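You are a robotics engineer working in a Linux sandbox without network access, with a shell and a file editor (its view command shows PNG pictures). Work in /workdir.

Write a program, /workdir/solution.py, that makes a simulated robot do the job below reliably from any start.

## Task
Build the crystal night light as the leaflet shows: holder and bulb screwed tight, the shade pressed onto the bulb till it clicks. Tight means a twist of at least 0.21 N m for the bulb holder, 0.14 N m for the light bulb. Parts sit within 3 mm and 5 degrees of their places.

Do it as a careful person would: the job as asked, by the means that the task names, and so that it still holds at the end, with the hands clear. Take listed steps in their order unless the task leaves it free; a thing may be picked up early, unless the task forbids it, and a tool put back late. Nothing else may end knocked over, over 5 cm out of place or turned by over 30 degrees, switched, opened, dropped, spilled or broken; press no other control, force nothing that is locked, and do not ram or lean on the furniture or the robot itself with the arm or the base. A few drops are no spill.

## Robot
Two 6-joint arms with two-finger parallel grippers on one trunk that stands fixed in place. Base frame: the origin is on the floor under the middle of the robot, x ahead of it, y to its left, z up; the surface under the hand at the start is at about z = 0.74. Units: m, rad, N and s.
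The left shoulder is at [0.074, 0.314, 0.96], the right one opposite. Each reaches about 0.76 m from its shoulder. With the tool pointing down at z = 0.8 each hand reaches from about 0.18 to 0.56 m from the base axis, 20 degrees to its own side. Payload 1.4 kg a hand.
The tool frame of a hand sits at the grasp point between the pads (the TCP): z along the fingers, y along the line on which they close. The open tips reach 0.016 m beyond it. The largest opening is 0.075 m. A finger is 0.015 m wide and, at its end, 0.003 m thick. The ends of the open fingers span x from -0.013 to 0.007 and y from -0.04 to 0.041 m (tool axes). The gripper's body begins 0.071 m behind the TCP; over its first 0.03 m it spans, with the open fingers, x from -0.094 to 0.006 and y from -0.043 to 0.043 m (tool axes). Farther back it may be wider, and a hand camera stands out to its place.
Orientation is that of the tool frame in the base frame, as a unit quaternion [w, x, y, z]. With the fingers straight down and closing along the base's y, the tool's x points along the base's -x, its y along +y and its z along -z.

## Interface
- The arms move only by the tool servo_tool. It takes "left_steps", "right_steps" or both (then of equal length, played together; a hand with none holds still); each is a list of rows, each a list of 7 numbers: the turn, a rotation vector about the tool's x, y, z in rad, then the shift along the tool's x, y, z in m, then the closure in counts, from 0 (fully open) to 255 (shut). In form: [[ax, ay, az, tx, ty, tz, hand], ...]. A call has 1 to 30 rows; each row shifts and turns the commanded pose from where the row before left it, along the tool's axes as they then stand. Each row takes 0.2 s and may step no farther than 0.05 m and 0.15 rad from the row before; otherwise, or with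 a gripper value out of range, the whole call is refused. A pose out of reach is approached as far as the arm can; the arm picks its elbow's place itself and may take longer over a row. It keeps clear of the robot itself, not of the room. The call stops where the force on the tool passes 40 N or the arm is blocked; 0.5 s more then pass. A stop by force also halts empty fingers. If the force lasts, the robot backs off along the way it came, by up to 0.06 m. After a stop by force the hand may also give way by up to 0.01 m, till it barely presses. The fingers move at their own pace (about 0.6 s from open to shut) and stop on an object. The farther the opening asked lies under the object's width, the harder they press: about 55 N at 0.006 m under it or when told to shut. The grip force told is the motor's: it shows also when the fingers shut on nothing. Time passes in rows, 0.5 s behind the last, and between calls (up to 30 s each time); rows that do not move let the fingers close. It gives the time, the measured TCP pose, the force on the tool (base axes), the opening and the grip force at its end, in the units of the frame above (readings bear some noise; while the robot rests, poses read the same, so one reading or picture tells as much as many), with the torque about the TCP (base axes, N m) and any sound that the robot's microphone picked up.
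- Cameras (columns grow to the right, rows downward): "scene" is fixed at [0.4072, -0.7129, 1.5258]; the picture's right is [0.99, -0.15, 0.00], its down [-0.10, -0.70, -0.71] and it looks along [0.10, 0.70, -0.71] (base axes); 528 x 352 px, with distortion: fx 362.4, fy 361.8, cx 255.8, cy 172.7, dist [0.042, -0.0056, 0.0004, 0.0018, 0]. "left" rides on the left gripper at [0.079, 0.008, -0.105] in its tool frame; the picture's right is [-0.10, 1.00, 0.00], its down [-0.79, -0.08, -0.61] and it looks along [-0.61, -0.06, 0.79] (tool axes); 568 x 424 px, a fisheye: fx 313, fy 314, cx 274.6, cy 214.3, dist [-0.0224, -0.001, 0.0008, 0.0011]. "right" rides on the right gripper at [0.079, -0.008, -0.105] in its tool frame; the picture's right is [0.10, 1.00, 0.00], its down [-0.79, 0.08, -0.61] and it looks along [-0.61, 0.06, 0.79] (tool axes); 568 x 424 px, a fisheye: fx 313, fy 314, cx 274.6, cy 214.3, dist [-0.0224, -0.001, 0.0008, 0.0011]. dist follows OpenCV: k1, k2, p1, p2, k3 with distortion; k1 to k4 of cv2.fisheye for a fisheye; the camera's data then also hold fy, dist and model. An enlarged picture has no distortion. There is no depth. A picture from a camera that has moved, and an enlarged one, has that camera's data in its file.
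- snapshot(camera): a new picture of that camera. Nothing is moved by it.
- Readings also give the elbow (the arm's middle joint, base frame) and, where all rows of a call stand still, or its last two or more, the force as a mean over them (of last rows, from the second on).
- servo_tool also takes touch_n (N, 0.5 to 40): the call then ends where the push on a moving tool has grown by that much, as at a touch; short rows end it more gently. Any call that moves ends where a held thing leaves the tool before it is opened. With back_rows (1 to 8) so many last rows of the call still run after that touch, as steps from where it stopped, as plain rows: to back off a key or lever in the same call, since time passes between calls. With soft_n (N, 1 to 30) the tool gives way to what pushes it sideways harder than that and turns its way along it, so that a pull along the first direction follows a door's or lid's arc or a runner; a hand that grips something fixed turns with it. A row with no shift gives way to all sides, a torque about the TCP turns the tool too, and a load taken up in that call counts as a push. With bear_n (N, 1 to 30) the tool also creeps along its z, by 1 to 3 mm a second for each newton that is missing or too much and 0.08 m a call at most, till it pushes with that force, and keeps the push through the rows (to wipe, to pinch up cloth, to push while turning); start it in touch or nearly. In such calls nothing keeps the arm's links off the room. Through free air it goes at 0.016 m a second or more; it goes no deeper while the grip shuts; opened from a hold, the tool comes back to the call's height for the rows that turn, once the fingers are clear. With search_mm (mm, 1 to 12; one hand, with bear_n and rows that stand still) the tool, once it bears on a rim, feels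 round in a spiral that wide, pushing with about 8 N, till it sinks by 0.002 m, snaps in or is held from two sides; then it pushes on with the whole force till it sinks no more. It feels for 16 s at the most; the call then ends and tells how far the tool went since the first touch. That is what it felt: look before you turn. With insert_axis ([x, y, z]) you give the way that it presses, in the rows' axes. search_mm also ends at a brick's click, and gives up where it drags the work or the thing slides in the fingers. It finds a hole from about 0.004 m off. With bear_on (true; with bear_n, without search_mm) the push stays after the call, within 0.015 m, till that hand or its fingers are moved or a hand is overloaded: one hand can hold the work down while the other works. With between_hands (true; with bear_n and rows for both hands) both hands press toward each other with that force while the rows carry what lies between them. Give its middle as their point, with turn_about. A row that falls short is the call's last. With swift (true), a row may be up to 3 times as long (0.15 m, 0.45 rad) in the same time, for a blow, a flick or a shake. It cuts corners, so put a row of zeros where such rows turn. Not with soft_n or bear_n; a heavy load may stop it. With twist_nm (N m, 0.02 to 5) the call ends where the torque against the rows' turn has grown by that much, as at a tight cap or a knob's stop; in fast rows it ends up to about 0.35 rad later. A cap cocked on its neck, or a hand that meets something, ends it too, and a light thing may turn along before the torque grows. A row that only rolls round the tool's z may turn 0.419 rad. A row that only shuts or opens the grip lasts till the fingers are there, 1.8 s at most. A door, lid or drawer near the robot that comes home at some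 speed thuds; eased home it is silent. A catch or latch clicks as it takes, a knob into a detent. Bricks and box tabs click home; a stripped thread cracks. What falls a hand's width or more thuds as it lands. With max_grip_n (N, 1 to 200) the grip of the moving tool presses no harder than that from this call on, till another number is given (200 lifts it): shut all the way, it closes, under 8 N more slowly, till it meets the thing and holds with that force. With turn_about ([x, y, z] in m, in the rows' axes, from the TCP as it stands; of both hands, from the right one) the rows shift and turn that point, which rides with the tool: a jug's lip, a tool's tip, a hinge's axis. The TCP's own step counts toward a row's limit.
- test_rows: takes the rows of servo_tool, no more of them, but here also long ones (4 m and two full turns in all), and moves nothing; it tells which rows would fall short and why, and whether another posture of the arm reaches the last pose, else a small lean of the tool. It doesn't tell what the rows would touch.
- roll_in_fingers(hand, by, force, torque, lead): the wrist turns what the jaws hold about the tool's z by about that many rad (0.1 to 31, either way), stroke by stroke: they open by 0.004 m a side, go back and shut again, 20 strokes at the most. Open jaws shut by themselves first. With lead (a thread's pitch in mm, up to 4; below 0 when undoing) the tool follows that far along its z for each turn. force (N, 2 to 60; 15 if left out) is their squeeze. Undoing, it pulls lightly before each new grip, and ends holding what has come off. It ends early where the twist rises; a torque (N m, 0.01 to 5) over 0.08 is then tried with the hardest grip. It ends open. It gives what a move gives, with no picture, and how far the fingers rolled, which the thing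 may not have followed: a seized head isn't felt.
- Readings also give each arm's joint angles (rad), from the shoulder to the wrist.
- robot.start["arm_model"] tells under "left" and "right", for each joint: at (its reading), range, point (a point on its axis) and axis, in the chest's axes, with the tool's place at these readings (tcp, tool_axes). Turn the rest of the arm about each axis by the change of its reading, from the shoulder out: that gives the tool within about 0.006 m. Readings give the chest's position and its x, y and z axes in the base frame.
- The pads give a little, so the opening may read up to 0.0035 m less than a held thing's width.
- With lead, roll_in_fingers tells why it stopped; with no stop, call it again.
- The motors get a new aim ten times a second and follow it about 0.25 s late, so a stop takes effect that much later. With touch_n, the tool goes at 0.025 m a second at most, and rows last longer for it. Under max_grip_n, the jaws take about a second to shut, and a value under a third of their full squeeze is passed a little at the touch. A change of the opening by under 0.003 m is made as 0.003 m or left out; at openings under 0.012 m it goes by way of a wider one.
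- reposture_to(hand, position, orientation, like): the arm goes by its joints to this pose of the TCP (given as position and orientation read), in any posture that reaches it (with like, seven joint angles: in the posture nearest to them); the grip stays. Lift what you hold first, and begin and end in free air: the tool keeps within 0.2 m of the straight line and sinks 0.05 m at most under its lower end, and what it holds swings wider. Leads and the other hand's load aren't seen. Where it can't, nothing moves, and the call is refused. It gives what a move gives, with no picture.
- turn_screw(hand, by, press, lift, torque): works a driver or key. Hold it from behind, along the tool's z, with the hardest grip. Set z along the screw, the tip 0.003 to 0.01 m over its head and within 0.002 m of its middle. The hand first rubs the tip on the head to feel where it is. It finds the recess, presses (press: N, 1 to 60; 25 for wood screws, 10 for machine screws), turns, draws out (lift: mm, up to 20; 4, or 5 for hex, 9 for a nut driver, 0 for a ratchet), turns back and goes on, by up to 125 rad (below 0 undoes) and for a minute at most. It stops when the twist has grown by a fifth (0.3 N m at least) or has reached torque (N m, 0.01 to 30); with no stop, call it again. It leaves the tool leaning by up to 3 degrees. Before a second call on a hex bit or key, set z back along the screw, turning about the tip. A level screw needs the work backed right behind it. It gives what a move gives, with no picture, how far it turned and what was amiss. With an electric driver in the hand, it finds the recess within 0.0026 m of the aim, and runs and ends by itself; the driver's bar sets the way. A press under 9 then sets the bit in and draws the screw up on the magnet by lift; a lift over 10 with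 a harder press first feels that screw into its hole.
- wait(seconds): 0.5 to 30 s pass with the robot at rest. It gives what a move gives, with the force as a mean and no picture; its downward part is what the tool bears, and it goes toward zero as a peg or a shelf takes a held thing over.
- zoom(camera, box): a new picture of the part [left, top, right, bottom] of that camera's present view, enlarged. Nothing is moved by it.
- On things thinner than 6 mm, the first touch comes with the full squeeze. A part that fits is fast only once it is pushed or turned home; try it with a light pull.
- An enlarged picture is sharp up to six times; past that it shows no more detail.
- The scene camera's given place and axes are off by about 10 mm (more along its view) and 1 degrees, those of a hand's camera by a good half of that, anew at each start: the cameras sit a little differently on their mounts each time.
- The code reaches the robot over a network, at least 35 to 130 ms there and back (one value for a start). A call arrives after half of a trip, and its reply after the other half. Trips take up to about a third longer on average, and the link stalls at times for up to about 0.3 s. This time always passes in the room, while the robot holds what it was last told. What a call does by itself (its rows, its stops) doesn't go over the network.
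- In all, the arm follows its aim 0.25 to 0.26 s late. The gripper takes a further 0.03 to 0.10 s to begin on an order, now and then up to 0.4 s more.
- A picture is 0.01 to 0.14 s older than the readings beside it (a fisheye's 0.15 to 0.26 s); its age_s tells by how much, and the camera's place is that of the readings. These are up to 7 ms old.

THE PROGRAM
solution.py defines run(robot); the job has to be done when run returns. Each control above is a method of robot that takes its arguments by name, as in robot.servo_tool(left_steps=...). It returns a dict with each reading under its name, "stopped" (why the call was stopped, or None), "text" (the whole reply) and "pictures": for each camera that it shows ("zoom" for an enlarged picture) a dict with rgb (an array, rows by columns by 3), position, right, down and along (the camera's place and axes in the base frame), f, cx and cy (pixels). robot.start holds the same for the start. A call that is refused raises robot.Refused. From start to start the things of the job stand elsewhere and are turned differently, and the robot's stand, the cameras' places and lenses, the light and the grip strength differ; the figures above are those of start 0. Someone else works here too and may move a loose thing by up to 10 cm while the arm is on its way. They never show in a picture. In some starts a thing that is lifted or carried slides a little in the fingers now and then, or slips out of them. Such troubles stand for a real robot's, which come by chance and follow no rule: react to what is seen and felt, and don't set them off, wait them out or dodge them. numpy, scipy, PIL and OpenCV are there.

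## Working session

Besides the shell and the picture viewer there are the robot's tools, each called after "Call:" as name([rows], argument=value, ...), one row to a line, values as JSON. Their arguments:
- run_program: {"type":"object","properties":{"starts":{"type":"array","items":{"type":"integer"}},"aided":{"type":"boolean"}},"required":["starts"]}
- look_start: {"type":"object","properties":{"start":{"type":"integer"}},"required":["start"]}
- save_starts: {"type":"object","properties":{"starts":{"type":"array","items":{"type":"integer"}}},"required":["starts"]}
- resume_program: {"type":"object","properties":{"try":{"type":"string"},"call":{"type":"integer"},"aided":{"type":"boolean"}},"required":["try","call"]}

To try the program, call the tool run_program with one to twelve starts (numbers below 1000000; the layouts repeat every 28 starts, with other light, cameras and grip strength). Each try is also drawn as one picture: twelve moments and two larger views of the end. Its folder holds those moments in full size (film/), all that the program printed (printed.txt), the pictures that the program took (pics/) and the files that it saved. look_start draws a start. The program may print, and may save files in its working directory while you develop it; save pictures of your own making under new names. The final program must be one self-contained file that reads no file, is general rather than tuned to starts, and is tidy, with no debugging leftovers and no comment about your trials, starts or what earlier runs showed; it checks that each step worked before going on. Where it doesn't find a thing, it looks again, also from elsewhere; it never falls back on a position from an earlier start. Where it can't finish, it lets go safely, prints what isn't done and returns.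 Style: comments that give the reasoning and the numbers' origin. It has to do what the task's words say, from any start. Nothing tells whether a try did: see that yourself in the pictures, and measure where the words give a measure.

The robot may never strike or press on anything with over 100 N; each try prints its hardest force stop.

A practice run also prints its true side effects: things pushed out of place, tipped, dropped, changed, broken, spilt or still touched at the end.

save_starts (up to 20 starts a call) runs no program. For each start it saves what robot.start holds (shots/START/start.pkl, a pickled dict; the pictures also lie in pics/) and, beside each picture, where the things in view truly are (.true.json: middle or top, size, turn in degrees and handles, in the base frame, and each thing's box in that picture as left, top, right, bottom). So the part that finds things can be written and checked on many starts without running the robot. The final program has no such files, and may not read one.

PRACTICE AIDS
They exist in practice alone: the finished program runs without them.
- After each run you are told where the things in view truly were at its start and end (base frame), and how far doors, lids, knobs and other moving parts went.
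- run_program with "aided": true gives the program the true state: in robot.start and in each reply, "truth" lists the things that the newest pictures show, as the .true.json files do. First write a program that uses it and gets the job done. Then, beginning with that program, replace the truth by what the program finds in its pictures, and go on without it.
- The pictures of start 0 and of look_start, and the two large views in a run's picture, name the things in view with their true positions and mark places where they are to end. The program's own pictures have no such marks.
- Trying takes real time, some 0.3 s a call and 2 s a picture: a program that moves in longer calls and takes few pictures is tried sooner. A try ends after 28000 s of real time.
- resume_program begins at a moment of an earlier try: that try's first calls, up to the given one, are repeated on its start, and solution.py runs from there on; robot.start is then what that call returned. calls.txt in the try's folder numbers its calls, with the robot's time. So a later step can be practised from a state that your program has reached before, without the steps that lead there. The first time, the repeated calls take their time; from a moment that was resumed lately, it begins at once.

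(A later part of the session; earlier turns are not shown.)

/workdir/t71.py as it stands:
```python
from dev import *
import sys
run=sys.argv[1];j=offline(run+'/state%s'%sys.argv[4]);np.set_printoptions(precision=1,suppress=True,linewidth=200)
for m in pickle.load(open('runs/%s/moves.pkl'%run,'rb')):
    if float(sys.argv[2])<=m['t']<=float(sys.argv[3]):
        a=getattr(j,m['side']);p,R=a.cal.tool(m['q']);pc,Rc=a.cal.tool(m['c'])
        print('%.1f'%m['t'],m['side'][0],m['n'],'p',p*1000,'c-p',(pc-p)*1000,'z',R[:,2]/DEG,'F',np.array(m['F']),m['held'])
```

```bash
cd /workdir && awk '/STEP 6/{f=1} f' runs/055_start22/log.txt | cut -c1-200 | head -50; echo ======; awk '/STEP 3/{f=1} f' runs/055_start50/log.txt | cut -c1-220 | head -60; grep -n "STEP" runs/055_start50/log.txt
```

```text
472 ##### STEP 6 call 416 cpu 70
478 #144 sleeve 0.85/1.00 inspect [-7.9 -0.7  3.4] 0.7731 1.991
478   margin 0.4007 [0.85, 0.85] 0.7731
478 === grasp candle sleeve left  0.237 (40, np.int64(0)) 40
478    TRUTH sleeve [391 436 767] t0 y-173;
478 opening 0.032
483 #145 sleeve 0.87/1.00 measure [-2.6 -2.3  4.1] 0.608
484 #146 sleeve 0.89/1.00 measure [-0.1  0.6  0.3] 0.4395
486 #147 sleeve 0.81/1.00 measure [-1.3 -0.6  0.6] 0.5471
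487 at grasp [0.6 0.8 0.4]
491 gripped 0.0214 12.7
492 #148 sleeve 0.83/0.83 hold [ 1.   0.3 -0.6] 0.7501 [-1.   0.3  6.5] 39.33 -0.05646
492 way 0.1265 0 0.002
498 #149 sleeve 0.84/0.83 hold [ 0. -0. -0.] 0.06653 [-0.9  0.3  6.5] 39.35 -0.1199
498   thread -1.015 0.7288
498 #150 rod 0.83/1.00 rod [ 5.4 -2.7 -1.3] [-0.3  0.8]
502   step 0.012 [ 1.8 -0.8 12.2]
502 #151 sleeve 0.87/0.83 hold [-0. -0.  0.] 0.04942 [-1.   0.3  6.5] 39.34 -0.07329
502   thread -0.9122 0.6846
502 #152 rod 0.87/1.00 rod [-2.2 -1.4  0.2] [-0.2  0.9]
507   step 0.009 [ 0.2 -0.6  7. ]
509   down [-0.8  0.6  1.7]
509    TRUTH t foot [392 -36 838] t0 y123; sleeve [392 -36 944] t2 y141;
509 #153 sleeve 0.83/0.83 hold [-0.  0.  0.] 0.114 [-1.   0.3  6.6] 39.43 -0.008425
511   seat [-1.9  1.3  0.5] 0.0214
514    TRUTH t foot [392 -36 838] t0 y123; sleeve [392 -35 904] t0 y141;
514 #154 sleeve 0.80/0.93 on lamp [-1.1  2.5  7.4]
514 ##### STEP 7 call 453 cpu 75
521 #155 holder 0.28/1.00 new [ 293.5 -181.7  757.5] 0.7516 -9.022 0.5685 0.6601
525 #157 holder 0.46/1.00 inspect [-0.9 -5.9 -5.2] 95.26 1.123
525 TROUBLE the bulb holder is not where it was
525 LOCATE bulb holder
530 #158 holder 0.45/1.00 new [ 215.4 -337.1  757.9] 91.73 2.86 0.6856 0.56
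534 #160 holder 0.50/1.00 new [ 214.  -341.4  745.4] 91.86 -9.704 0.7199 0.56
534 #161 holder 0.38/1.00 new [ 292.9 -181.6  763.4] 95.91 -0.9302 0.5658 0.56
534 #163 holder 0.29/1.00 comb [ 247.9 -329.6  717.1]
534 #164 holder 0.14/1.00 comb [ 276.2 -403.9  829.3]
534 #165 holder 0.10/0.63 comb [ 338.9 -217.4  748.5]
541 #166 pshade 0.82/1.00 new [ 443.9 -322.9  797.6] 0.731 5.841 0.8403 0.6
541 #167 holder 0.37/1.00 new [ 305.3 -170.9  745. ] 92.66 -18.34 0.5649 0.56
541 #169 holder 0.20/0.69 comb [ 232.  -383.7  798.2]
541 #170 holder 0.31/1.00 comb [ 323.  -348.4  832.3]
541 #171 holder 0.45/1.00 comb [ 292.1 -373.1  706. ]
548 #172 holder 0.60/1.00 new [ 219.1 -351.8  746.4] 95.14 -9.737 0.7708 0.56
548    TRUTH holder [ 223 -346  759] t105 y155;
555 #175 holder 0.47/1.00 inspect [-3.4 -6.   4.4] 95.69 0.5659
555 TROUBLE the bulb holder is not where it was
555 LOCATE bulb holder
560 #176 holder 0.41/1.00 new [ 215.1 -337.4  762.1] 91.62 7.118 0.6814 0.56
564 #178 holder 0.50/1.00 new [ 214.6 -341.6  745.5] 91.31 -9.381 0.6659 0.56
======
226 ##### STEP 3 call 202 cpu 37
235 #80 s bead 0.95/1.00 inspect [-5.5  1.9  5.9] 41.89 3.484
235   margin 0.4954 [0.95, 0.94] 41.89
235 === grasp brass bead left  0.7311 (40, np.int64(1)) 1.894
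235    TRUTH s bead [400 225 751] t42 y-33;
235 opening 0.032
241 #81 s bead 0.91/1.00 measure [-0.6 -0.2  0.2] 0.08616
243 #82 s bead 0.92/1.00 measure [-0.4  0.3  0.9] 0.1064
244 #83 s bead 0.95/1.00 measure [-0.5  0.7  0.5] 0.1253
251 at grasp [0.6 0.5 3.9]
254 gripped 0.0228 11.7
256 #84 s bead 0.85/0.96 hold [-1.1  0.2  1. ] 3.857 [-2.5  0.2 13.9] 35.19 -0.02391
256 way 0.1988 0 0.002
261 #85 s bead 0.84/0.96 hold [-0.2 -0.   0.3] 0.1326 [-2.7  0.2 14.2] 35.07 -0.06143
261   thread 0.3889 0.54
261 #86 rod 0.91/1.00 rod [ 4.6 -2.9  0.3] [-0.6  1.2]
268   step 0.012 [-0.3  0.3 11.6]
268 #87 s bead 0.83/0.96 hold [-0.   0.   0.1] 0.05103 [-2.7  0.2 14.2] 35.02 -0.06011
268   thread -0.6565 0.4336
268 #88 rod 0.94/1.00 rod [ 0.3 -0.1  0. ] [-0.4  0.9]
272   step 0.009 [ 0.5 -0.6  9.1]
274   down [-0.7  0.7 -0.7]
274    TRUTH t foot [392 -34 838] t0 y126; s bead [393 -34 931] t3 y0;
274 #89 s bead 0.82/0.95 hold [-0.  -0.1  0.1] 0.2955 [-2.8  0.1 14.3] 35.14 0.2092
280   pivot 18 [-2.4  2.8 -5. ] 0.023
282   seat [-0.5  1.   1.6] 0.023
285    TRUTH t foot [395 -37 838] t0 y127; s bead [395 -37 824] t0 y0;
285 #90 s bead 0.82/0.91 on lamp [-0.3  2.2 10.3]
285 ##### STEP 4 call 246 cpu 43
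295 #92 l ball 0.85/1.00 inspect [-4.  -1.   4.1] 0.5244 4.534
295   margin 0.3105 0
295 === grasp small crystal ball left  0.4602 (40, np.int64(0)) 40
295    TRUTH l ball [317 362 764] t0 y90;
295 opening 0.032
299 #93 l ball 0.89/1.00 measure [-1.8 -1.7  2.1] 0.3919
301 #94 l ball 0.91/1.00 measure [-0.1  0.3  0.2] 0.2643
302 #95 l ball 0.88/1.00 measure [-0.6 -0.3  1.2] 0.5639
304 at grasp [0.5 0.2 0.2]
307 gripped 0.0359 12.3
309 #96 l ball 0.91/1.00 hold [ 0.2  0.3 -0.1] 0.3434 [-1.7  0.3  3.5] 40.06 -0.3121
309 way 0.1113 0 0.002
  STOP stopped in row 7 (left hand): the held thing left the tool; the commanded pose is now the measured one
  HEARD thud
312 TROUBLE the small crystal ball is not where it was
312 LOCATE small crystal ball
  HEARD crash
318 #99 l ball 0.18/1.00 comb [401.  282.5 742. ]
318 #100 l ball 0.20/1.00 comb [418.4 352.5 732.3]
318 #101 l ball 0.23/1.00 comb [537.2 301.4 733.3]
318 #102 l ball 0.15/1.00 comb [514.7 198.3 763.5]
318 #103 l ball 0.22/1.00 comb [537.1 299.8 734.6]
324 #105 l ball 0.00/0.00 comb [395.1 219.7 765.9]
324 #106 l ball 0.11/0.71 comb [361.3 210.4 752.3]
324 #107 l ball 0.14/1.00 comb [399.9 284.9 746.9]
324 #108 l ball 0.21/1.00 comb [282.3 311.1 797. ]
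324 #109 l ball 0.18/0.94 comb [513.1 302.5 786. ]
329 #111 l ball 0.12/0.74 comb [400.3 272.7 808.5]
329 #112 l ball 0.16/0.97 comb [279.6 268.  713.4]
329 #113 l ball 0.00/0.00 comb [441.7 312.2 747.3]
329 #114 l ball 0.11/1.00 comb [294.2 207.7 728.5]
1:0 ##### STEP 0 call 0 cpu 0
39:84 ##### STEP 1 call 94 cpu 26
80:174 ##### STEP 2 call 157 cpu 32
109:226 ##### STEP 3 call 202 cpu 37
137:285 ##### STEP 4 call 246 cpu 43
```

```bash
cd /workdir && cat src/h_hands.py; cat src/l_job.py
```

```text
# ----------------------------------------------------------------------------------------------
# Taking things and putting them down
# ----------------------------------------------------------------------------------------------
ANY_LEAN = np.array([-130, 131]) * DEG
# Where on the pads (x, z) the part may sit, from the safest place to the corner of the fingers.
SEATS = np.array([(-2, 0, 4), (-1, 0, 8), (0, 0, 10), (0.8, 0, 11.5), (1.4, 0, 12.5), (2, 0, 13.4)]) * 1e-3


class Grasp:
    def __init__(self, p, rot, hold, cost=0.0, seat=0, cramped=False):
        self.p, self.rot, self.hold, self.cost, self.cramped = p, rot, hold, cost, cramped
        self.kind = (round(lean_of(hold.axis) / DEG), seat)  # grasps of one kind hold the part alike


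class Hands(Finder):
    def __init__(self, robot):
        super().__init__(robot)
        self.tried = {}

    def grasps(self, arm, thing, leans):
        """The ways to take a thing at such leans that are in reach and clear of the rest, cheapest first."""
        shape, grip = thing.shape, GRIPS[thing.shape]
        ends = [thing.axis, -thing.axis] if grip.either_end else [thing.axis]
        yaws = np.array([turn(UP * a) for a in np.arange(0, 360, 10) * DEG])
        local = (yaws[:, None] @ np.array([attitude(0, a) for a in np.arange(*leans, 5 * DEG)])).reshape(-1, 3, 3)
        rot = np.concatenate([np.c_[np.array(across(a)).T, a] @ local for a in ends])
        axis = np.repeat(ends, len(local), 0)
        keep = (rot[:, 2, 2] < 0.05) & (np.abs(rot[:, 2, 1]) < 0.3) & (joint_room(arm.cal.joints(thing.centre, rot)) > -0.1)
        i, k = np.repeat(np.flatnonzero(keep), len(SEATS)), np.tile(np.arange(len(SEATS)), keep.sum())
        rot, axis = rot[i], axis[i]
        p = thing.centre + axis * grip.place - np.einsum("nij,nj->ni", rot, SEATS[k])
        q = arm.cal.joints(p, rot)
        room = np.minimum(joint_room(q), joint_room(arm.cal.joints(p + 0.045 * UP, rot)))
        rot, axis, p, q, room, k = (a[room > 0.08] for a in (rot, axis, p, q, room, k))
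        if not len(q):
            return []
        centres, radii = arm.spheres(q, grip.opening, load=False)
        tips = np.r_[TIPS, np.zeros(len(radii) - len(TIPS), bool)]
        floor = self.room.floor_distance_at(thing, centres) - radii
        others = self.room.distance(centres, [shape]) - radii
        for overhang in self.room.walls[:1] + [self.room.things[DISH]] * (DISH in self.lamp):  # to be passed on the way down
            others = np.min([others] + [overhang.distance(centres + h * UP) - radii for h in (0.02, 0.04, 0.055)], 0)
        itself = (thing.distance(centres) - radii).min(1)
        low, near, far = floor[:, tips].min(1), others[:, tips].min(1), np.minimum(floor, others)[:, ~tips].min(1)
        # Where there is no better way, the hand may brush what lies around.
        lack = np.max([2 * over_by(0.0008, low), over_by(0.001, near), over_by(0.004, far), 2 * over_by(0.001, itself)], 0)
        cost = (0.25 * k + 300 * over_by(0.0025, low) + 400 * over_by(0.006, near) + 100 * over_by(0.02, far) + 2000 * lack
                + 4 * over_by(0.4, room) + 4 * np.abs(rot[:, 2, 1]) + 0.3 * np.abs(q[:, 5]))
        for failed in self.tried.get(shape, []):  # a grasp that has not worked is not tried again soon
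            cost += 1.5 * (np.linalg.norm(rot - failed, axis=(1, 2)) < 0.5)
        return [Grasp(p[n], rot[n], Hold(thing, rot[n].T @ (thing.centre - p[n]), rot[n].T @ axis[n]),
                      cost[n], k[n], lack[n] > 0.001) for n in np.argsort(cost) if lack[n] < 0.005]

    def best_opening(self, arm, grasp):
        """The opening that leaves the fingers most room to stray, in toward the thing or out toward others."""
        thing, q, options = grasp.hold.thing, arm.reach(grasp.p, grasp.rot), []
        grip = GRIPS[thing.shape]
        for opening in np.minimum(grip.opening + np.arange(0, 0.019, 0.006), WIDEST):
            centres, radii = arm.spheres(q, opening, load=False)
            under = np.min(np.minimum(self.room.floor_distance_at(thing, centres), thing.distance(centres)) - radii)
            beside = np.min(self.room.distance(centres, [thing.shape]) - radii)
            if not options or under > min(0.002, options[0][2] - 0.0003):
                options.append((min((opening - grip.width) / 2, beside), opening, under))
        return max(options, key=lambda option: option[0])[1]

    def take(self, arm, grasp):
        """Goes over the thing, looks at it on the way down, grips it and lifts it.

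        It stops short and gives False if the robot won't go down there, or if the thing, seen from near,
        is turned otherwise than planned.
        """
        thing, rot, seat = grasp.hold.thing, grasp.rot, grasp.hold.centre
        grip, planned = GRIPS[thing.shape], thing.axis
        sign = np.sign(planned @ rot @ grasp.hold.axis)
        self.tried.setdefault(thing.shape, []).append(rot)
        opening = self.best_opening(arm, grasp)
        self.say("opening", opening - grip.width)
        arm.closure = closure_for(opening)
        arm.travel(arm.reach(grasp.p + 0.045 * UP, rot), rest=2)
        if not arm.allows([arm.reach(grasp.p, rot)]):
            return False
        # A move may end a centimetre aside, so the fingertips stop over the thing's top first.
        hand = hand_spheres(opening)
        over = np.clip(thing.hull()[:, 2].max() - grasp.p[2] - np.min(hand[:, :3] @ rot[2] - hand[:, 3]), 0.016, 0.035)
        for height, doubt, least in ((over, 0.012, 0.5), (0.004, 0.004, 0.4)):
            if arm.held_up():
                raise Trouble("something is in the way to the %s" % thing.shape.name)
            self.measure(arm, thing, doubt, least)
            if angle(thing.axis, planned) > 10 * DEG:
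                self.tried[thing.shape].pop()
                return False
            if height < over:
                arm.settle(thing.centre - rot @ seat + over * UP, rot, seat, (opening - grip.width) / 5, 0.008, 0.06, 3)
            arm.line(thing.centre - rot @ seat + height * UP, rot, 0.012)
        self.measure(arm, thing, 0.003, 0.4)
        arm.settle(thing.centre - rot @ seat, rot, seat, 0.0012, 0.0009, 0.035)
        self.say("at grasp", (arm.pose()[0] + arm.pose()[1] @ seat - thing.centre) * 1000)
        arm.grip(0, grip.force)
        self.say("gripped", arm.opening, arm.reply[arm.side + "_grasp_force"])
        if abs(arm.opening - grip.width + 0.001) > 0.0035:
            raise Trouble("the %s is not squarely between the fingers" % thing.shape.name)
        p, rot = arm.pose()
        arm.held = Hold(thing, rot.T @ (thing.centre - p) * [1, 0, 1], unit(rot.T @ thing.axis * sign * [1, 0, 1]))
        arm.back_off(0.04 * UP)
        self.check_hold(arm)
        self.tried[thing.shape].pop()
        return True

    def let_go(self, arm):
        arm.grip(min(GRIPS[arm.unload().shape].opening + 0.008, WIDEST))

    def free_spots(self, arm, thing):
        """Level places with room round them, those that suit the arm and lie near the thing first."""
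        x, y = np.meshgrid(np.arange(max(0.26, self.room.front + 0.07), 0.56, 0.02), np.arange(-0.46, 0.46, 0.02))
        spots = np.c_[x.ravel(), y.ravel(), [TABLE + 0.012] * x.size]
        edges = np.min([np.abs(b.outside(spots)) for b in self.room.boards], 0)
        space = self.room.distance(spots, [thing.shape]) - thing.shape.reach
        cost = (10 * np.abs(arm.span(spots) - 0.37) + 60 * over_by(0.05, space) + 10 * over_by(0.12, np.abs(spots[:, 1]))
                + 2 * np.linalg.norm(flat(thing.centre - spots), axis=1))
        found = []
        for n in np.argsort(cost):
            if edges[n] > thing.shape.reach + 0.005 and space[n] > 0.02 and all(norm(spots[n] - s) > 0.06 for s in found):
                found.append(spots[n])
        return [np.r_[s[:2], self.room.level(s)] for s in found[:5]]

    def rests(self, user, thing, tilt):
        """Ways for a thing to rest at free spots: standing if it can, or else lying at that tilt with
        its top as near to the robot's side as the wrist may allow."""
        shape = thing.shape
        ways = [(0.0, 0)] * (shape is not BULB) + [(tilt, a) for a in (180, 130, -130, 95, -95, 60, -60, 0) if tilt > 0.3]
        spots = self.free_spots(user, thing)
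        for tilt, azimuth in ways:
            for spot in spots:
                axis = leaning(tilt, user.heading(spot) + azimuth * DEG)
                yield Thing(shape, spot + shape.depth(axis) * UP, axis)

    def lying_tilt(self, thing):
        """A ball rests at any tilt; a thing that is upside down can only be laid on its side at first."""
        return GRIPS[thing.shape].lying or min(angle(thing.axis, UP), np.pi / 2)

    def best_grasp(self, arm, thing, fitness):
        """The cheapest grasp, counting what the fitness function makes of its hold; None if there is none."""
        grasps = self.grasps(arm, thing, GRIPS[thing.shape].leans)
        holds = {grasp.kind[0]: grasp.hold for grasp in reversed(grasps)}
        # The hold will come out a few degrees off the plan, and should still do then.
        extra = {lean: fitness(hold) + 2 * sum(np.isinf(fitness(pivoted(hold, by * DEG))) for by in (-4, 4))
                 for lean, hold in holds.items()}
        for grasp in grasps:  # a ball's bore is known well enough only once the ball stands on its flat
            grasp.cost += extra[grasp.kind[0]] + 5 * (thing.shape in BALLS and thing.axis[2] < 0.99)
        return min((g for g in grasps if np.isfinite(g.cost)), key=lambda g: g.cost, default=None)

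    def plan_shift(self, user, thing, fitness):
        """An arm, its grasp and its way to put the thing down, so that the user arm can then take it
        for the lamp, with the cost of the worst of the three grasps; failing that, any shift."""
        best = (np.inf, None, None, None)
        for arm in (user, user.other):
            picks = {g.kind: g for g in reversed(self.grasps(arm, thing, ANY_LEAN))}
            for there in self.rests(user, thing, self.lying_tilt(thing)) if picks else ():
                pairs = [(picks[g.kind], g) for g in self.grasps(arm, there, ANY_LEAN) if g.kind in picks]
                if pairs:
                    pick, drop = min(pairs, key=lambda pair: pair[0].cost + pair[1].cost)
                    then = self.best_grasp(user, there, fitness)
                    cost = max(pick.cost, drop.cost, then.cost if then else 20) + 0.5 * (arm is not user)
                    best = min(best, (cost, arm, pick, drop), key=lambda plan: plan[0])
                    if cost < max(2.5, pick.cost + 0.6):
                        return best
        return best

    def put_down(self, arm, there, rot):
        """Sets the thing in the hand down at that place, with the tool turned about like rot."""
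        hold, shape = arm.held, there.shape
        axis, hand = there.axis * np.sign(there.axis @ rot @ hold.axis), hand_spheres(GRIPS[shape].opening)
        level = self.room.level(there.centre)

        def over(height):
            """The pose in which the thing, or else the hand, is that far over the surface."""
            now = swing(rot @ hold.axis, axis) @ rot if angle(rot @ hold.axis, axis) < 0.2 else rot
            depth = max(shape.depth(now @ hold.axis), np.max(hand[:, 3] - (hand[:, :3] - hold.centre) @ now[2]) + 0.001)
            return np.r_[there.centre[:2], level + depth + height] - now @ hold.centre, now

        arm.travel(arm.reach(*over(0.03)), rest=2)
        try:
            self.check_hold(arm)
        except Trouble:
            pass  # the fingers still feel it, and it has to go down all the same
        arm.line(*over(0.006), 0.012)
        arm.settle(*over(0.0), hold.centre, 0.004, 0.001, 0.03, 4)
        self.let_go(arm)
        arm.back_off(0.045 * UP)

    def set_aside(self, arm):
        """Puts down whatever the hand holds at a free spot, as nearly at rest as the hold allows."""
        hold, shape, options = arm.held, arm.held.thing.shape, []
        self.say("SET ASIDE", shape.name)
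        arm.other.park()
        for spot, aside, lean in product(self.free_spots(arm, hold.thing), range(-120, 121, 30), range(-40, 71, 5)):
            rot = attitude(arm.heading(spot) + aside * DEG, lean * DEG)
            axis = rot @ hold.axis
            there = Thing(shape, spot + shape.depth(axis) * UP, axis)
            q = arm.cal.joints(there.centre - rot @ hold.centre + np.outer([0, 0.045], UP), rot)
            if joint_room(q).min() > 0.12:
                tilt = np.arccos(abs(axis[2])) if GRIPS[shape].either_end else angle(axis, UP)
                # It should stand, or else lie, and the hand should not have to let it fall for want of room.
                fall = over_by(0.001, arm.clearance(q, GRIPS[shape].opening, load=False).min())
                cost = 4 * min(tilt + (shape is BULB), abs(tilt - (GRIPS[shape].lying or np.pi / 2)) + 0.3) + 300 * fall
                options.append((cost + 4 * over_by(0.35, joint_room(q).min()) + 0.1 * abs(aside * DEG), there, rot))
        if not options:
            raise Trouble("there is no place to put the %s down" % shape.name)
        self.put_down(arm, *min(options, key=lambda option: option[0])[1:])

    def examine(self, user, shape):
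        """Finds out just how a loose part lies, with the camera that gets nearest to it."""
        if not self.knows(shape):
            self.locate(shape)
        centre = self.room.things[shape].centre
        arm = user.other if user.span(centre) > max(0.68, user.other.span(centre)) else user
        self.look_round(arm, centre)
        (self.inspect_ball if shape in BALLS else self.inspect)(arm, self.room.things[shape])

    def plan_fetch(self, user, thing, fitness, keen):
        """The next move toward getting a part into that hand: an arm, its grasp and, unless that is the
        hold wanted, how to put down again what it takes.  If keen, a poor grasp is bettered by a shift."""
        pick = self.best_grasp(user, thing, fitness)
        plan = (pick.cost if pick else np.inf, user, pick, None)
        if not pick or keen and pick.cost > 3.5:
            shift = self.plan_shift(user, thing, fitness)
            plan = shift if shift[0] + 1 < plan[0] else plan
        if not plan[2] and thing.shape in BALLS:  # a ball can be brought nearer without regard to its bore
            thing.axis = UP
            plan = self.plan_shift(user, thing, fitness)
        loose = [self.room.things[s] for s in self.neighbours(thing.centre) if s not in (thing.shape, FOOT)]
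        for other in sorted(loose, key=lambda t: t.distance(thing.centre)):
            if (not plan[2] or keen and plan[2].cramped) and other.distance(thing.centre) < thing.shape.reach + 0.03:
                self.examine(user, other.shape)  # it may be in the way
                shift = self.plan_shift(user, self.room.things[other.shape], lambda hold: 0.0)
                plan = shift if shift[0] + 2 < plan[0] else plan
        if not plan[2]:
            raise Trouble("there is no way to take the %s" % thing.shape.name)
        self.say("=== grasp", plan[2].hold.thing.shape.name, plan[1].side, "shift" if plan[3] else "", plan[0], plan[2].kind, angle(plan[2].rot[:, 2], -UP) / DEG)
        return plan[1:]

    def fetch(self, user, shape, fitness):
        """Gets a part into that hand, in a hold for which the fitness function gives a finite cost."""
        for arm in (user, user.other):
            if arm.held and not (arm is user and arm.held.thing.shape is shape and np.isfinite(fitness(arm.held))):
                self.set_aside(arm)
        shifts, examined = 0, False
        for _ in range(8):
            if user.held:
                return
            if not examined:
                self.examine(user, shape)
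            arm, pick, drop = self.plan_fetch(user, self.room.things[shape], fitness, shifts < 2)
            self.truth(shape)
            arm.other.park()
            examined = True
            if self.take(arm, pick) and drop:
                self.put_down(arm, drop.hold.thing, drop.rot)
                shifts, examined = shifts + 1, False
        if not user.held:
            raise Trouble("the %s could not be taken" % shape.name)


# ----------------------------------------------------------------------------------------------
# The whole job
# ----------------------------------------------------------------------------------------------
class Job(Shader):
    def recover(self, trouble):
        """After a step has gone wrong: a lost thing's place is given up, and the hands back off, empty ones opened."""
        if isinstance(trouble, Lost) and trouble.shape in self.room.things:
            self.room.things[trouble.shape].score = 0
        self.release_lamp()
        for arm in (self.left, self.right):
            if arm.clearance(arm.q) < 0.015 or arm.held_up():
                arm.relax()
                if not arm.held:
                    arm.grip(min(WIDEST, arm.opening + 0.02))
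                arm.back_off(0.04 * UP if arm.held else 0.01 * UP - 0.025 * arm.pose()[1][:, 2], 0.012)

    def attempt(self, step, *arguments):
        """Runs a step till it has worked; gives None, or what went wrong in the end."""
        trouble = None
        for n in range(7):
            try:
                if trouble:
                    last, trouble = trouble, None
                    self.recover(last)
                    if n == 4 or n % 2 == 0 and not isinstance(last, Lost):  # it may be the hold that is at fault
                        self.empty_hands()
                step(*arguments)
                return None
            except Exception as error:  # a refused call or a fit that breaks down is a failed attempt, too
                self.say("TROUBLE", error, *([] if isinstance(error, Trouble) else ["UNEXPECTED", traceback.format_exc()[-1500:]]))
                trouble = error
        return trouble

    def empty_hands(self):
        for arm in (self.left, self.right):
            if arm.held:
                self.set_aside(arm)

    def clear_hands(self):
        self.recover(None)
        self.empty_hands()
        for arm in (self.left, self.right):
            arm.park()

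    def build(self):
        steps = [("find the parts", self.map_table)]
        steps += [("put the %s on the rod" % shape.name, self.stack, shape) for shape in STACK]
        steps += [("screw the %s tight" % shape.name, self.screw_in, shape) for shape in THREADS]
        steps += [("press the shade on", self.fit_shade)]
        for n, (_, *step) in enumerate(steps):
            self.checkpoint(n)
            trouble = self.attempt(*step)
            if trouble:
                print("Stopped, because %s. Not done: %s." % (trouble, "; ".join(name for name, *_ in steps[n:])))
                break
        trouble = self.attempt(self.clear_hands)
        if trouble:
            print("The hands are not clear, because %s." % trouble)
```

```bash
cd /workdir && cat src/g_eyes.py; sed -n '/^class Mark/,$p' src/d_kin.py; sed -n '/^LOOKS/,/^}/p' src/ga_map.py
```

```text
# ----------------------------------------------------------------------------------------------
# Close looks: at the fingertips, at a thing whose place is about known, at what the hand holds
# ----------------------------------------------------------------------------------------------
class Eyes:
    def __init__(self, robot):
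        self.robot, self.room = robot, Room()
        self.left, self.right = Arm(robot, "left", self.room), Arm(robot, "right", self.room)
        self.left.other, self.right.other = self.right, self.left
        self.lamp = [FOOT]  # what has been put together so far
        # Where the left camera saw the rod's tip when a part last went on.  So far over the table
        # the calibrated arm reads heights between 1 mm too low and 7 mm too high.
        self.rod_tip = (TABLE + ROD_TOP + 0.003) * UP

    def say(self, *words):
        pass

    def show(self, view, fits, *words, quiet=False):
        pass

    def truth(self, *shapes):
        pass

    def shift_lamp(self, point):
        """Notes that the lamp's axis runs through that point."""
        for shape in self.lamp:
            thing = self.room.things[shape]
            thing.centre = np.r_[point[:2], thing.centre[2]]

    def find_fingertips(self, arm):
        """Tells the calibration in which directions the camera sees the ends of its own fingers."""
        found = []
        for sign in (-1, 1):
            corner = Fingertip.CORNER + [0, sign * arm.opening / 2, 0]
            p, rot = arm.pose()
            view = arm.zoom(p + rot @ (corner - [0.005, 0, 0.008]), 0.032)
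            (p, rot), view.tool = view.tool, None
            fit = self.match(view, Fingertip(rot, sign), p + rot @ corner, [UP], 0.022, 1e-4)
            self.show(view, [fit], "tip", rot.T @ (fit.centre - p - rot @ corner) * 1000)
            if fit.score < 0.8:
                return
            found.append((corner, unit(fit.centre - view.eye) @ view.axes))
        arm.cal.tips += found

    def placed(self):
        """The things whose places are known, those in a hand included."""
        things = {shape: thing for shape, thing in self.room.things.items() if thing.score > 0}
        for arm in (self.left, self.right):
            if arm.held:
                (p, rot), shape = arm.pose(), arm.held.thing.shape
                things[shape] = Thing(shape, p + rot @ arm.held.centre, rot @ arm.held.axis)
        return things

    def close_up(self, arm, shape, centre, doubt):
        """An enlarged picture of a part, which knows the things that may hide some of it."""
        view = arm.zoom(centre, 1.1 * shape.size + doubt)
        own = {ROD: [FOOT], SHAFT: [FOOT], CANDLE: [FOOT, SLEEVE, HOLDER, BULB]}.get(shape, [shape])
        sight = np.linspace(view.eye, centre, 30)
        view.screens = [t for s, t in self.placed().items() if s not in own and t.distance(sight).min() < shape.size]
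        return view

    def match(self, view, shape, centre, axes, doubt, lean=0.15):
        """The best fit of a part that lies within doubt (m) of centre with one of those axes."""
        d = centre - view.eye
        steps = int(doubt / norm(d) / 0.05 + 0.5)
        poses = [(centre + d * 0.05 * k, a) for k in sorted(range(-steps, steps + 1), key=abs) for a in axes]
        # A coarse start may slip onto a neighbouring line, so the believed pose is tried as it is, too.
        starts = [(f, 0.0012) for f in search(view, shape, poses, doubt)] + [(Fit(shape, centre, axes[0]), 0.0005)]
        return max((refine(view, f, max(doubt / 2, 0.002), lean, first) for f, first in starts), key=lambda f: f.support)

    def measure(self, arm, thing, doubt=0.008, least=0.5):
        """Looks closely at a thing that stands about where it is believed to, and takes the new pose."""
        shape = thing.shape
        view = self.close_up(arm, shape, thing.centre, doubt)
        tilt_known = shape in self.lamp or shape in BALLS  # a ball's axis doesn't show from the side
        fit = self.match(view, shape, thing.centre, [thing.axis], doubt, 0.03 if tilt_known else 0.15)
        if fit.score < 0.65 and not tilt_known:  # it may lie otherwise than it seemed
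            axes = [swing(UP, thing.axis) @ a for a in tilted(range(6, 31, 6), 6)]
            fit = max(fit, self.match(view, shape, thing.centre, axes, max(doubt, 0.01)), key=lambda f: f.support)
        self.show(view, [fit], "measure", (fit.centre - thing.centre) * 1000, angle(fit.axis, thing.axis) / DEG)
        if fit.score < least or fit.shown < 0.35:
            raise Lost(FOOT if shape in self.lamp else shape)
        thing.centre = fit.centre
        if shape in self.lamp:
            self.shift_lamp(fit.centre)
        elif not tilt_known:
            thing.axis = fit.axis
        return fit

    def find_rod(self, arm, tip, doubt):
        """The place of the rod's tip."""
        view = self.close_up(arm, ROD, tip - 0.014 * UP, doubt)
        fit = self.match(view, ROD, tip, [UP], doubt, 0.02)
        height = self.rod_tip[2]
        for _ in range(2):
            # The shaft fits at any height, so the rod's end alone has to tell that.  Each millimetre
            # from the height that it last had costs a hundredth of the score.
            starts = [np.r_[fit.centre[:2], height + dz] for dz in np.linspace(-0.0075, 0.0075, 11)]
            fit = max((refine(view, Fit(ROD_END, start, UP), 0.003, 0.02, 0.0006) for start in starts),
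                      key=lambda f: f.score - 10 * abs(f.centre[2] - height))
            # A highlight may pass for its edge and make it seem farther off, but the thread's pitch tells better.
            ratio, clearness = thread_scale(view, fit.centre)
            if clearness < 0.25:  # the thread shows with 0.3 to 0.8, and other shading with up to 0.2
                ratio = 1.0
            there, sight = view.eye + ratio * (fit.centre - view.eye), unit(flat(fit.centre - view.eye))
            starts = [fit.centre] + [there + aside * cross(UP, sight) for aside in (-0.0005, 0, 0.0005)]
            fit = max((refine(view, Fit(ROD, start, UP), 0.001, 0.02, 0.0004) for start in starts),
                      key=lambda f: f.score - 40 * clearness * abs((f.centre - there) @ sight))
            self.say("  thread", (fit.centre - there) @ sight * 1000, clearness)
            if abs(ratio - 1) < 0.03:
                break
        self.show(view, [fit], "rod", (fit.centre - tip) * 1000, fit.axis[:2] / DEG)
        if fit.score < 0.55:
            raise Lost(FOOT)
        self.shift_lamp(fit.centre)
        return fit.centre

    def check_hold(self, arm, doubt=0.005):
        """Measures how the part sits in the fingers; gives how far it has shifted there."""
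        hold, (p, rot) = arm.held, arm.pose()
        shape = hold.thing.shape
        view = arm.zoom(p + rot @ hold.centre, 1.1 * shape.reach + doubt)
        p, rot = view.tool

        def look(swings, wide):
            """It can slide between the pads and swing about the line through them, by those degrees."""
            place = GRIPS[shape].place
            axes = [rot @ pivoted(hold, a * DEG).axis for a in swings]
            pinched = p + rot @ (hold.centre + place * hold.axis)
            return [self.match(view, shape, pinched - place * a, [a], wide, 0.04) for a in axes]

        # Mostly it sits as before, so another pose has to have a fifth more support.
        fit = look([0], doubt)[0]
        for least, swings, wide in ((0.9, (-8, -4, 4, 8), doubt), (0.62, range(-40, 41, 5), 0.012)):
            if fit.score < least:
                other = max(look(swings, wide), key=lambda f: f.support)
                fit = other if other.support > fit.support + 0.2 * abs(fit.support) else fit
        centre, axis = rot.T @ (fit.centre - p), rot.T @ fit.axis
        self.show(view, [fit], "hold", (centre - hold.centre) * 1000, angle(axis, hold.axis) / DEG, centre * 1000, lean_of(axis) / DEG, axis[1] / DEG)
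        if fit.score < 0.4:
            raise Trouble("the %s is not seen in the fingers" % shape.name)
        shift, hold.centre = norm(centre - hold.centre), centre
        if shape not in BALLS or angle(axis, hold.axis) > 6 * DEG:  # a ball's axis shows only roughly
            hold.axis = axis
        return shift


class Mark:
    """Stands for a thing as long as it stays in one place, whose height is known within doubt (m)."""

    def __init__(self, height, doubt):
        self.height, self.doubt = height, doubt


class Calibration:
    # Expected sizes of the errors, from the robot's description: 2 to 6 degrees and some
    # millimetres at the fingertips; 6 mm and 0.6 degrees at the camera.
    SPREAD = np.r_[np.array([1.0, 2, 2, 3.5, 3, 3]) * DEG, [0.008] * 3, [0.007] * 3, [0.7 * DEG] * 3]
    MIDDLE = np.array([0, 0.1, 1.9, 1.14, 1.57, 0])

    def __init__(self, side, mount_place, mount_axes):
        self.side, self.mount_place, self.mount_axes = side, mount_place, mount_axes
        self.set(np.zeros(15))
        self.sightings, self.plumbs, self.tips = [], [], []

    def set(self, x):
        self.x = x
        self.shift = x[6:9] + forward(self.MIDDLE, self.side)[0] - forward(self.MIDDLE + x[:6], self.side)[0]
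        self.eye, self.axes = self.mount_place + x[9:12], turn(x[12:]) @ self.mount_axes

    def tool(self, q):
        p, rot, _ = forward(q + self.x[:6], self.side)
        return p + self.shift, rot

    def joints(self, p, rot):
        return inverse(p - self.shift, rot, self.side) - self.x[:6]

    def camera(self, q):
        p, rot = self.tool(q)
        return p + rot @ self.eye, rot @ self.axes

    def readings(self, picture):
        """The joint readings behind a picture; its camera pose has more digits than they do."""
        rot = nearest_rotation(np.c_[picture["right"], picture["down"], picture["along"]]) @ self.mount_axes.T
        return inverse(picture["position"] - rot @ self.mount_place, rot, self.side, np.inf)

    def note(self, view, fit, mark):
        """Files a sighting of a thing that stands at the same place as long as it has this mark."""
        spread = np.linalg.inv(fit.info + np.diag([0.02 ** -2] * 3 + [0.1 ** -2] * 3))[:3, :3]
        d = fit.centre - view.eye
        # The joints' play leaves about 0.6 mm; an edge may lie 0.8 px off, which tells on the distance.
        far = 0.005 + 0.8 / (fit.shape.radius * view.scale(fit.centre))
        spread = spread + 0.0006 ** 2 * np.eye(3) + far ** 2 * np.outer(d, d)
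        root = np.linalg.cholesky(np.linalg.inv(view.axes.T @ spread @ view.axes)).T
        self.sightings.append((view.q, view.axes.T @ d, root, mark))
        if fit.shape is FOOT:
            # The foot stands plumb, which tells how the camera is tilted.
            spread = np.linalg.inv(fit.info + np.diag([0.02 ** -2] * 3 + [0.1 ** -2] * 3))[3:, 3:]
            t = np.cross(np.eye(3), fit.axis) @ view.axes
            root = np.linalg.cholesky(np.linalg.inv(t.T @ spread @ t + 0.006 ** 2 * np.eye(3))).T
            self.plumbs.append((view.q, view.axes.T @ fit.axis, root))

    def forget(self, mark):
        self.sightings = [row for row in self.sightings if row[3] is not mark]

    def solve(self):
        """Refits the model; gives the place of each mark."""
        def columns(rows, *shapes):
            return [np.array([row[i] for row in rows]).reshape(-1, *shape) for i, shape in enumerate(shapes)]

        marks = list(dict.fromkeys(row[3] for row in self.sightings))
        index = np.array([marks.index(row[3]) for row in self.sightings], int)
        height, doubt = columns([(m.height, m.doubt) for m in marks], (), ())
        q, seen, root = columns(self.sightings, (6,), (3,), (3, 3))
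        plumb_q, plumb, plumb_root = columns(self.plumbs, (6,), (3,), (3, 3))
        tip, tip_ray = columns(self.tips, (3,), (3,))

        def misfit(x):
            self.set(x[:15])
            eye, axes = self.camera(q)
            places = x[15:].reshape(-1, 3)
            gap = np.einsum("nij,nj->ni", root, np.einsum("nji,nj->ni", axes, places[index] - eye) - seen)
            lean = np.einsum("nij,nj->ni", plumb_root, self.camera(plumb_q)[1][:, 2] - plumb)
            fingers = (unit((tip - self.eye) @ self.axes) - tip_ray) / 0.002
            soft = np.r_[gap.ravel(), lean.ravel(), (places[:, 2] - height) / doubt]  # a misfit among these counts little
            return np.r_[soft / (1 + (soft / 2.5) ** 2) ** 0.25, fingers.ravel(), x[:15] / self.SPREAD]

        eye, axes = self.camera(q)
        guess = eye + np.einsum("nij,nj->ni", axes, seen)
        start = np.concatenate([self.x] + [np.median(guess[index == i], 0) for i in range(len(marks))])
        result = least_squares(misfit, start, x_scale=np.r_[self.SPREAD, [0.005] * 3 * len(marks)], max_nfev=40)
        self.set(result.x[:15])
        return dict(zip(marks, result.x[15:].reshape(-1, 3)))


LOOKS = {  # large things first, since a small one's likeness can be found in them
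    SHADE: Looks(0.062, 0.055, (-1.0, 0.41, 0.08), (0.7, 0.25, 0.07), WARM, 0.2, (0, 6, 104)),
    FOOT: Looks(0.052, 0.0, (-1.0, 0.54, 0.04), (0.6, 0.25, 0.04), WARM, 0.25, (0,)),
    DISH: Looks(0.034, 0.018, (-1.0, 1.05, 0.26), (0.9, 0.7, 0.18), WARM, 0.5, (0, 18, 150)),
    BULB: Looks(0.022, 0.022, (0.15, 0.05, -0.01), (0.3, 0.17, 0.03), BRIGHT, 0.08, (70,)),
    HOLDER: Looks(0.02, 0.021, (-1.55, 0.03, 0.0), (0.7, 0.28, 0.035), DARK, 0.35, (0, 90, 180)),
    COLLAR: Looks(0.017, 0.012, (-1.1, 0.56, 0.04), (0.7, 0.22, 0.04), WARM, 0.3, (0, 22, 90, 180)),
    SLEEVE: Looks(0.017, 0.022, (-0.8, 0.46, -0.02), (0.8, 0.24, 0.03), WARM, 0.15, (0, 90)),
    BEAD: Looks(0.012, 0.012, (-0.9, 0.85, 0.22), (0.8, 0.45, 0.12), WARM, 0.5, (0, 40, 90)),
    LARGE_BALL: Looks(0.023, 0.026, (-0.45, 0.11, 0.045), (0.6, 0.22, 0.03), WARM, 0.07, (0,)),
    SMALL_BALL: Looks(0.019, 0.022, (-0.45, 0.11, 0.045), (0.6, 0.22, 0.03), WARM, 0.07, (0,)),
}
```

```bash
cd /workdir && python3 t71.py 055_start50 300 316 1; grep -h "on lamp" runs/05[2-5]_*/log.txt | sed 's/.*\[//; s/\]//' | python3 -c "
import sys,numpy as np
a=np.array([[float(x) for x in l.split()] for l in sys.stdin]);print(len(a),a.mean(0),a.std(0));print(np.percentile(a[:,2],[0,1,5,50,95,99,100]))"
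```

```text
300.7 l 2 p [315.  364.5 805.5] c-p [-5.5 -3.4 -4.8] z [ 28.8 -23.3 -43.7] F [-0.4  0.8  1.7] False
302.5 l 3 p [312.6 363.7 778.1] c-p [-6.3 -4.5 -4.3] z [ 28.6 -23.4 -43.8] F [ 0.4 -0.1  0.9] False
304.0 l 2 p [310.8 362.2 774.6] c-p [-7.1 -4.6 -4.4] z [ 28.3 -23.8 -43.8] F [-0.1 -1.   0.6] False
307.1 l 0 p [310.6 361.7 774.2] c-p [-6.9 -4.1 -4. ] z [ 28.3 -23.9 -43.8] F [-0.4 -0.2  2.4] False
308.7 l 3 p [312.3 362.8 815.6] c-p [3.4 2.4 5.1] z [ 28.6 -23.6 -43.6] F [ 0.6 -0.4 -1.2] True
311.8 l 7 p [ 387.3  258.  1020.2] c-p [0. 0. 0.] z [ 36.4  -5.1 -44. ] F [-0.3  0.6 -1.7] False
315.1 l 11 p [379.6 249.  980.7] c-p [ 2.7  5.4 -1.8] z [ -0.    0.  -57.3] F [-2.8  0.1 -1.1] False
243 [ 0.70946502 -0.89876543  3.01851852] [4.46255949 2.7956386  4.51374976]
[-18.    -13.882  -4.27    3.6     8.8    11.412  13.2  ]
```

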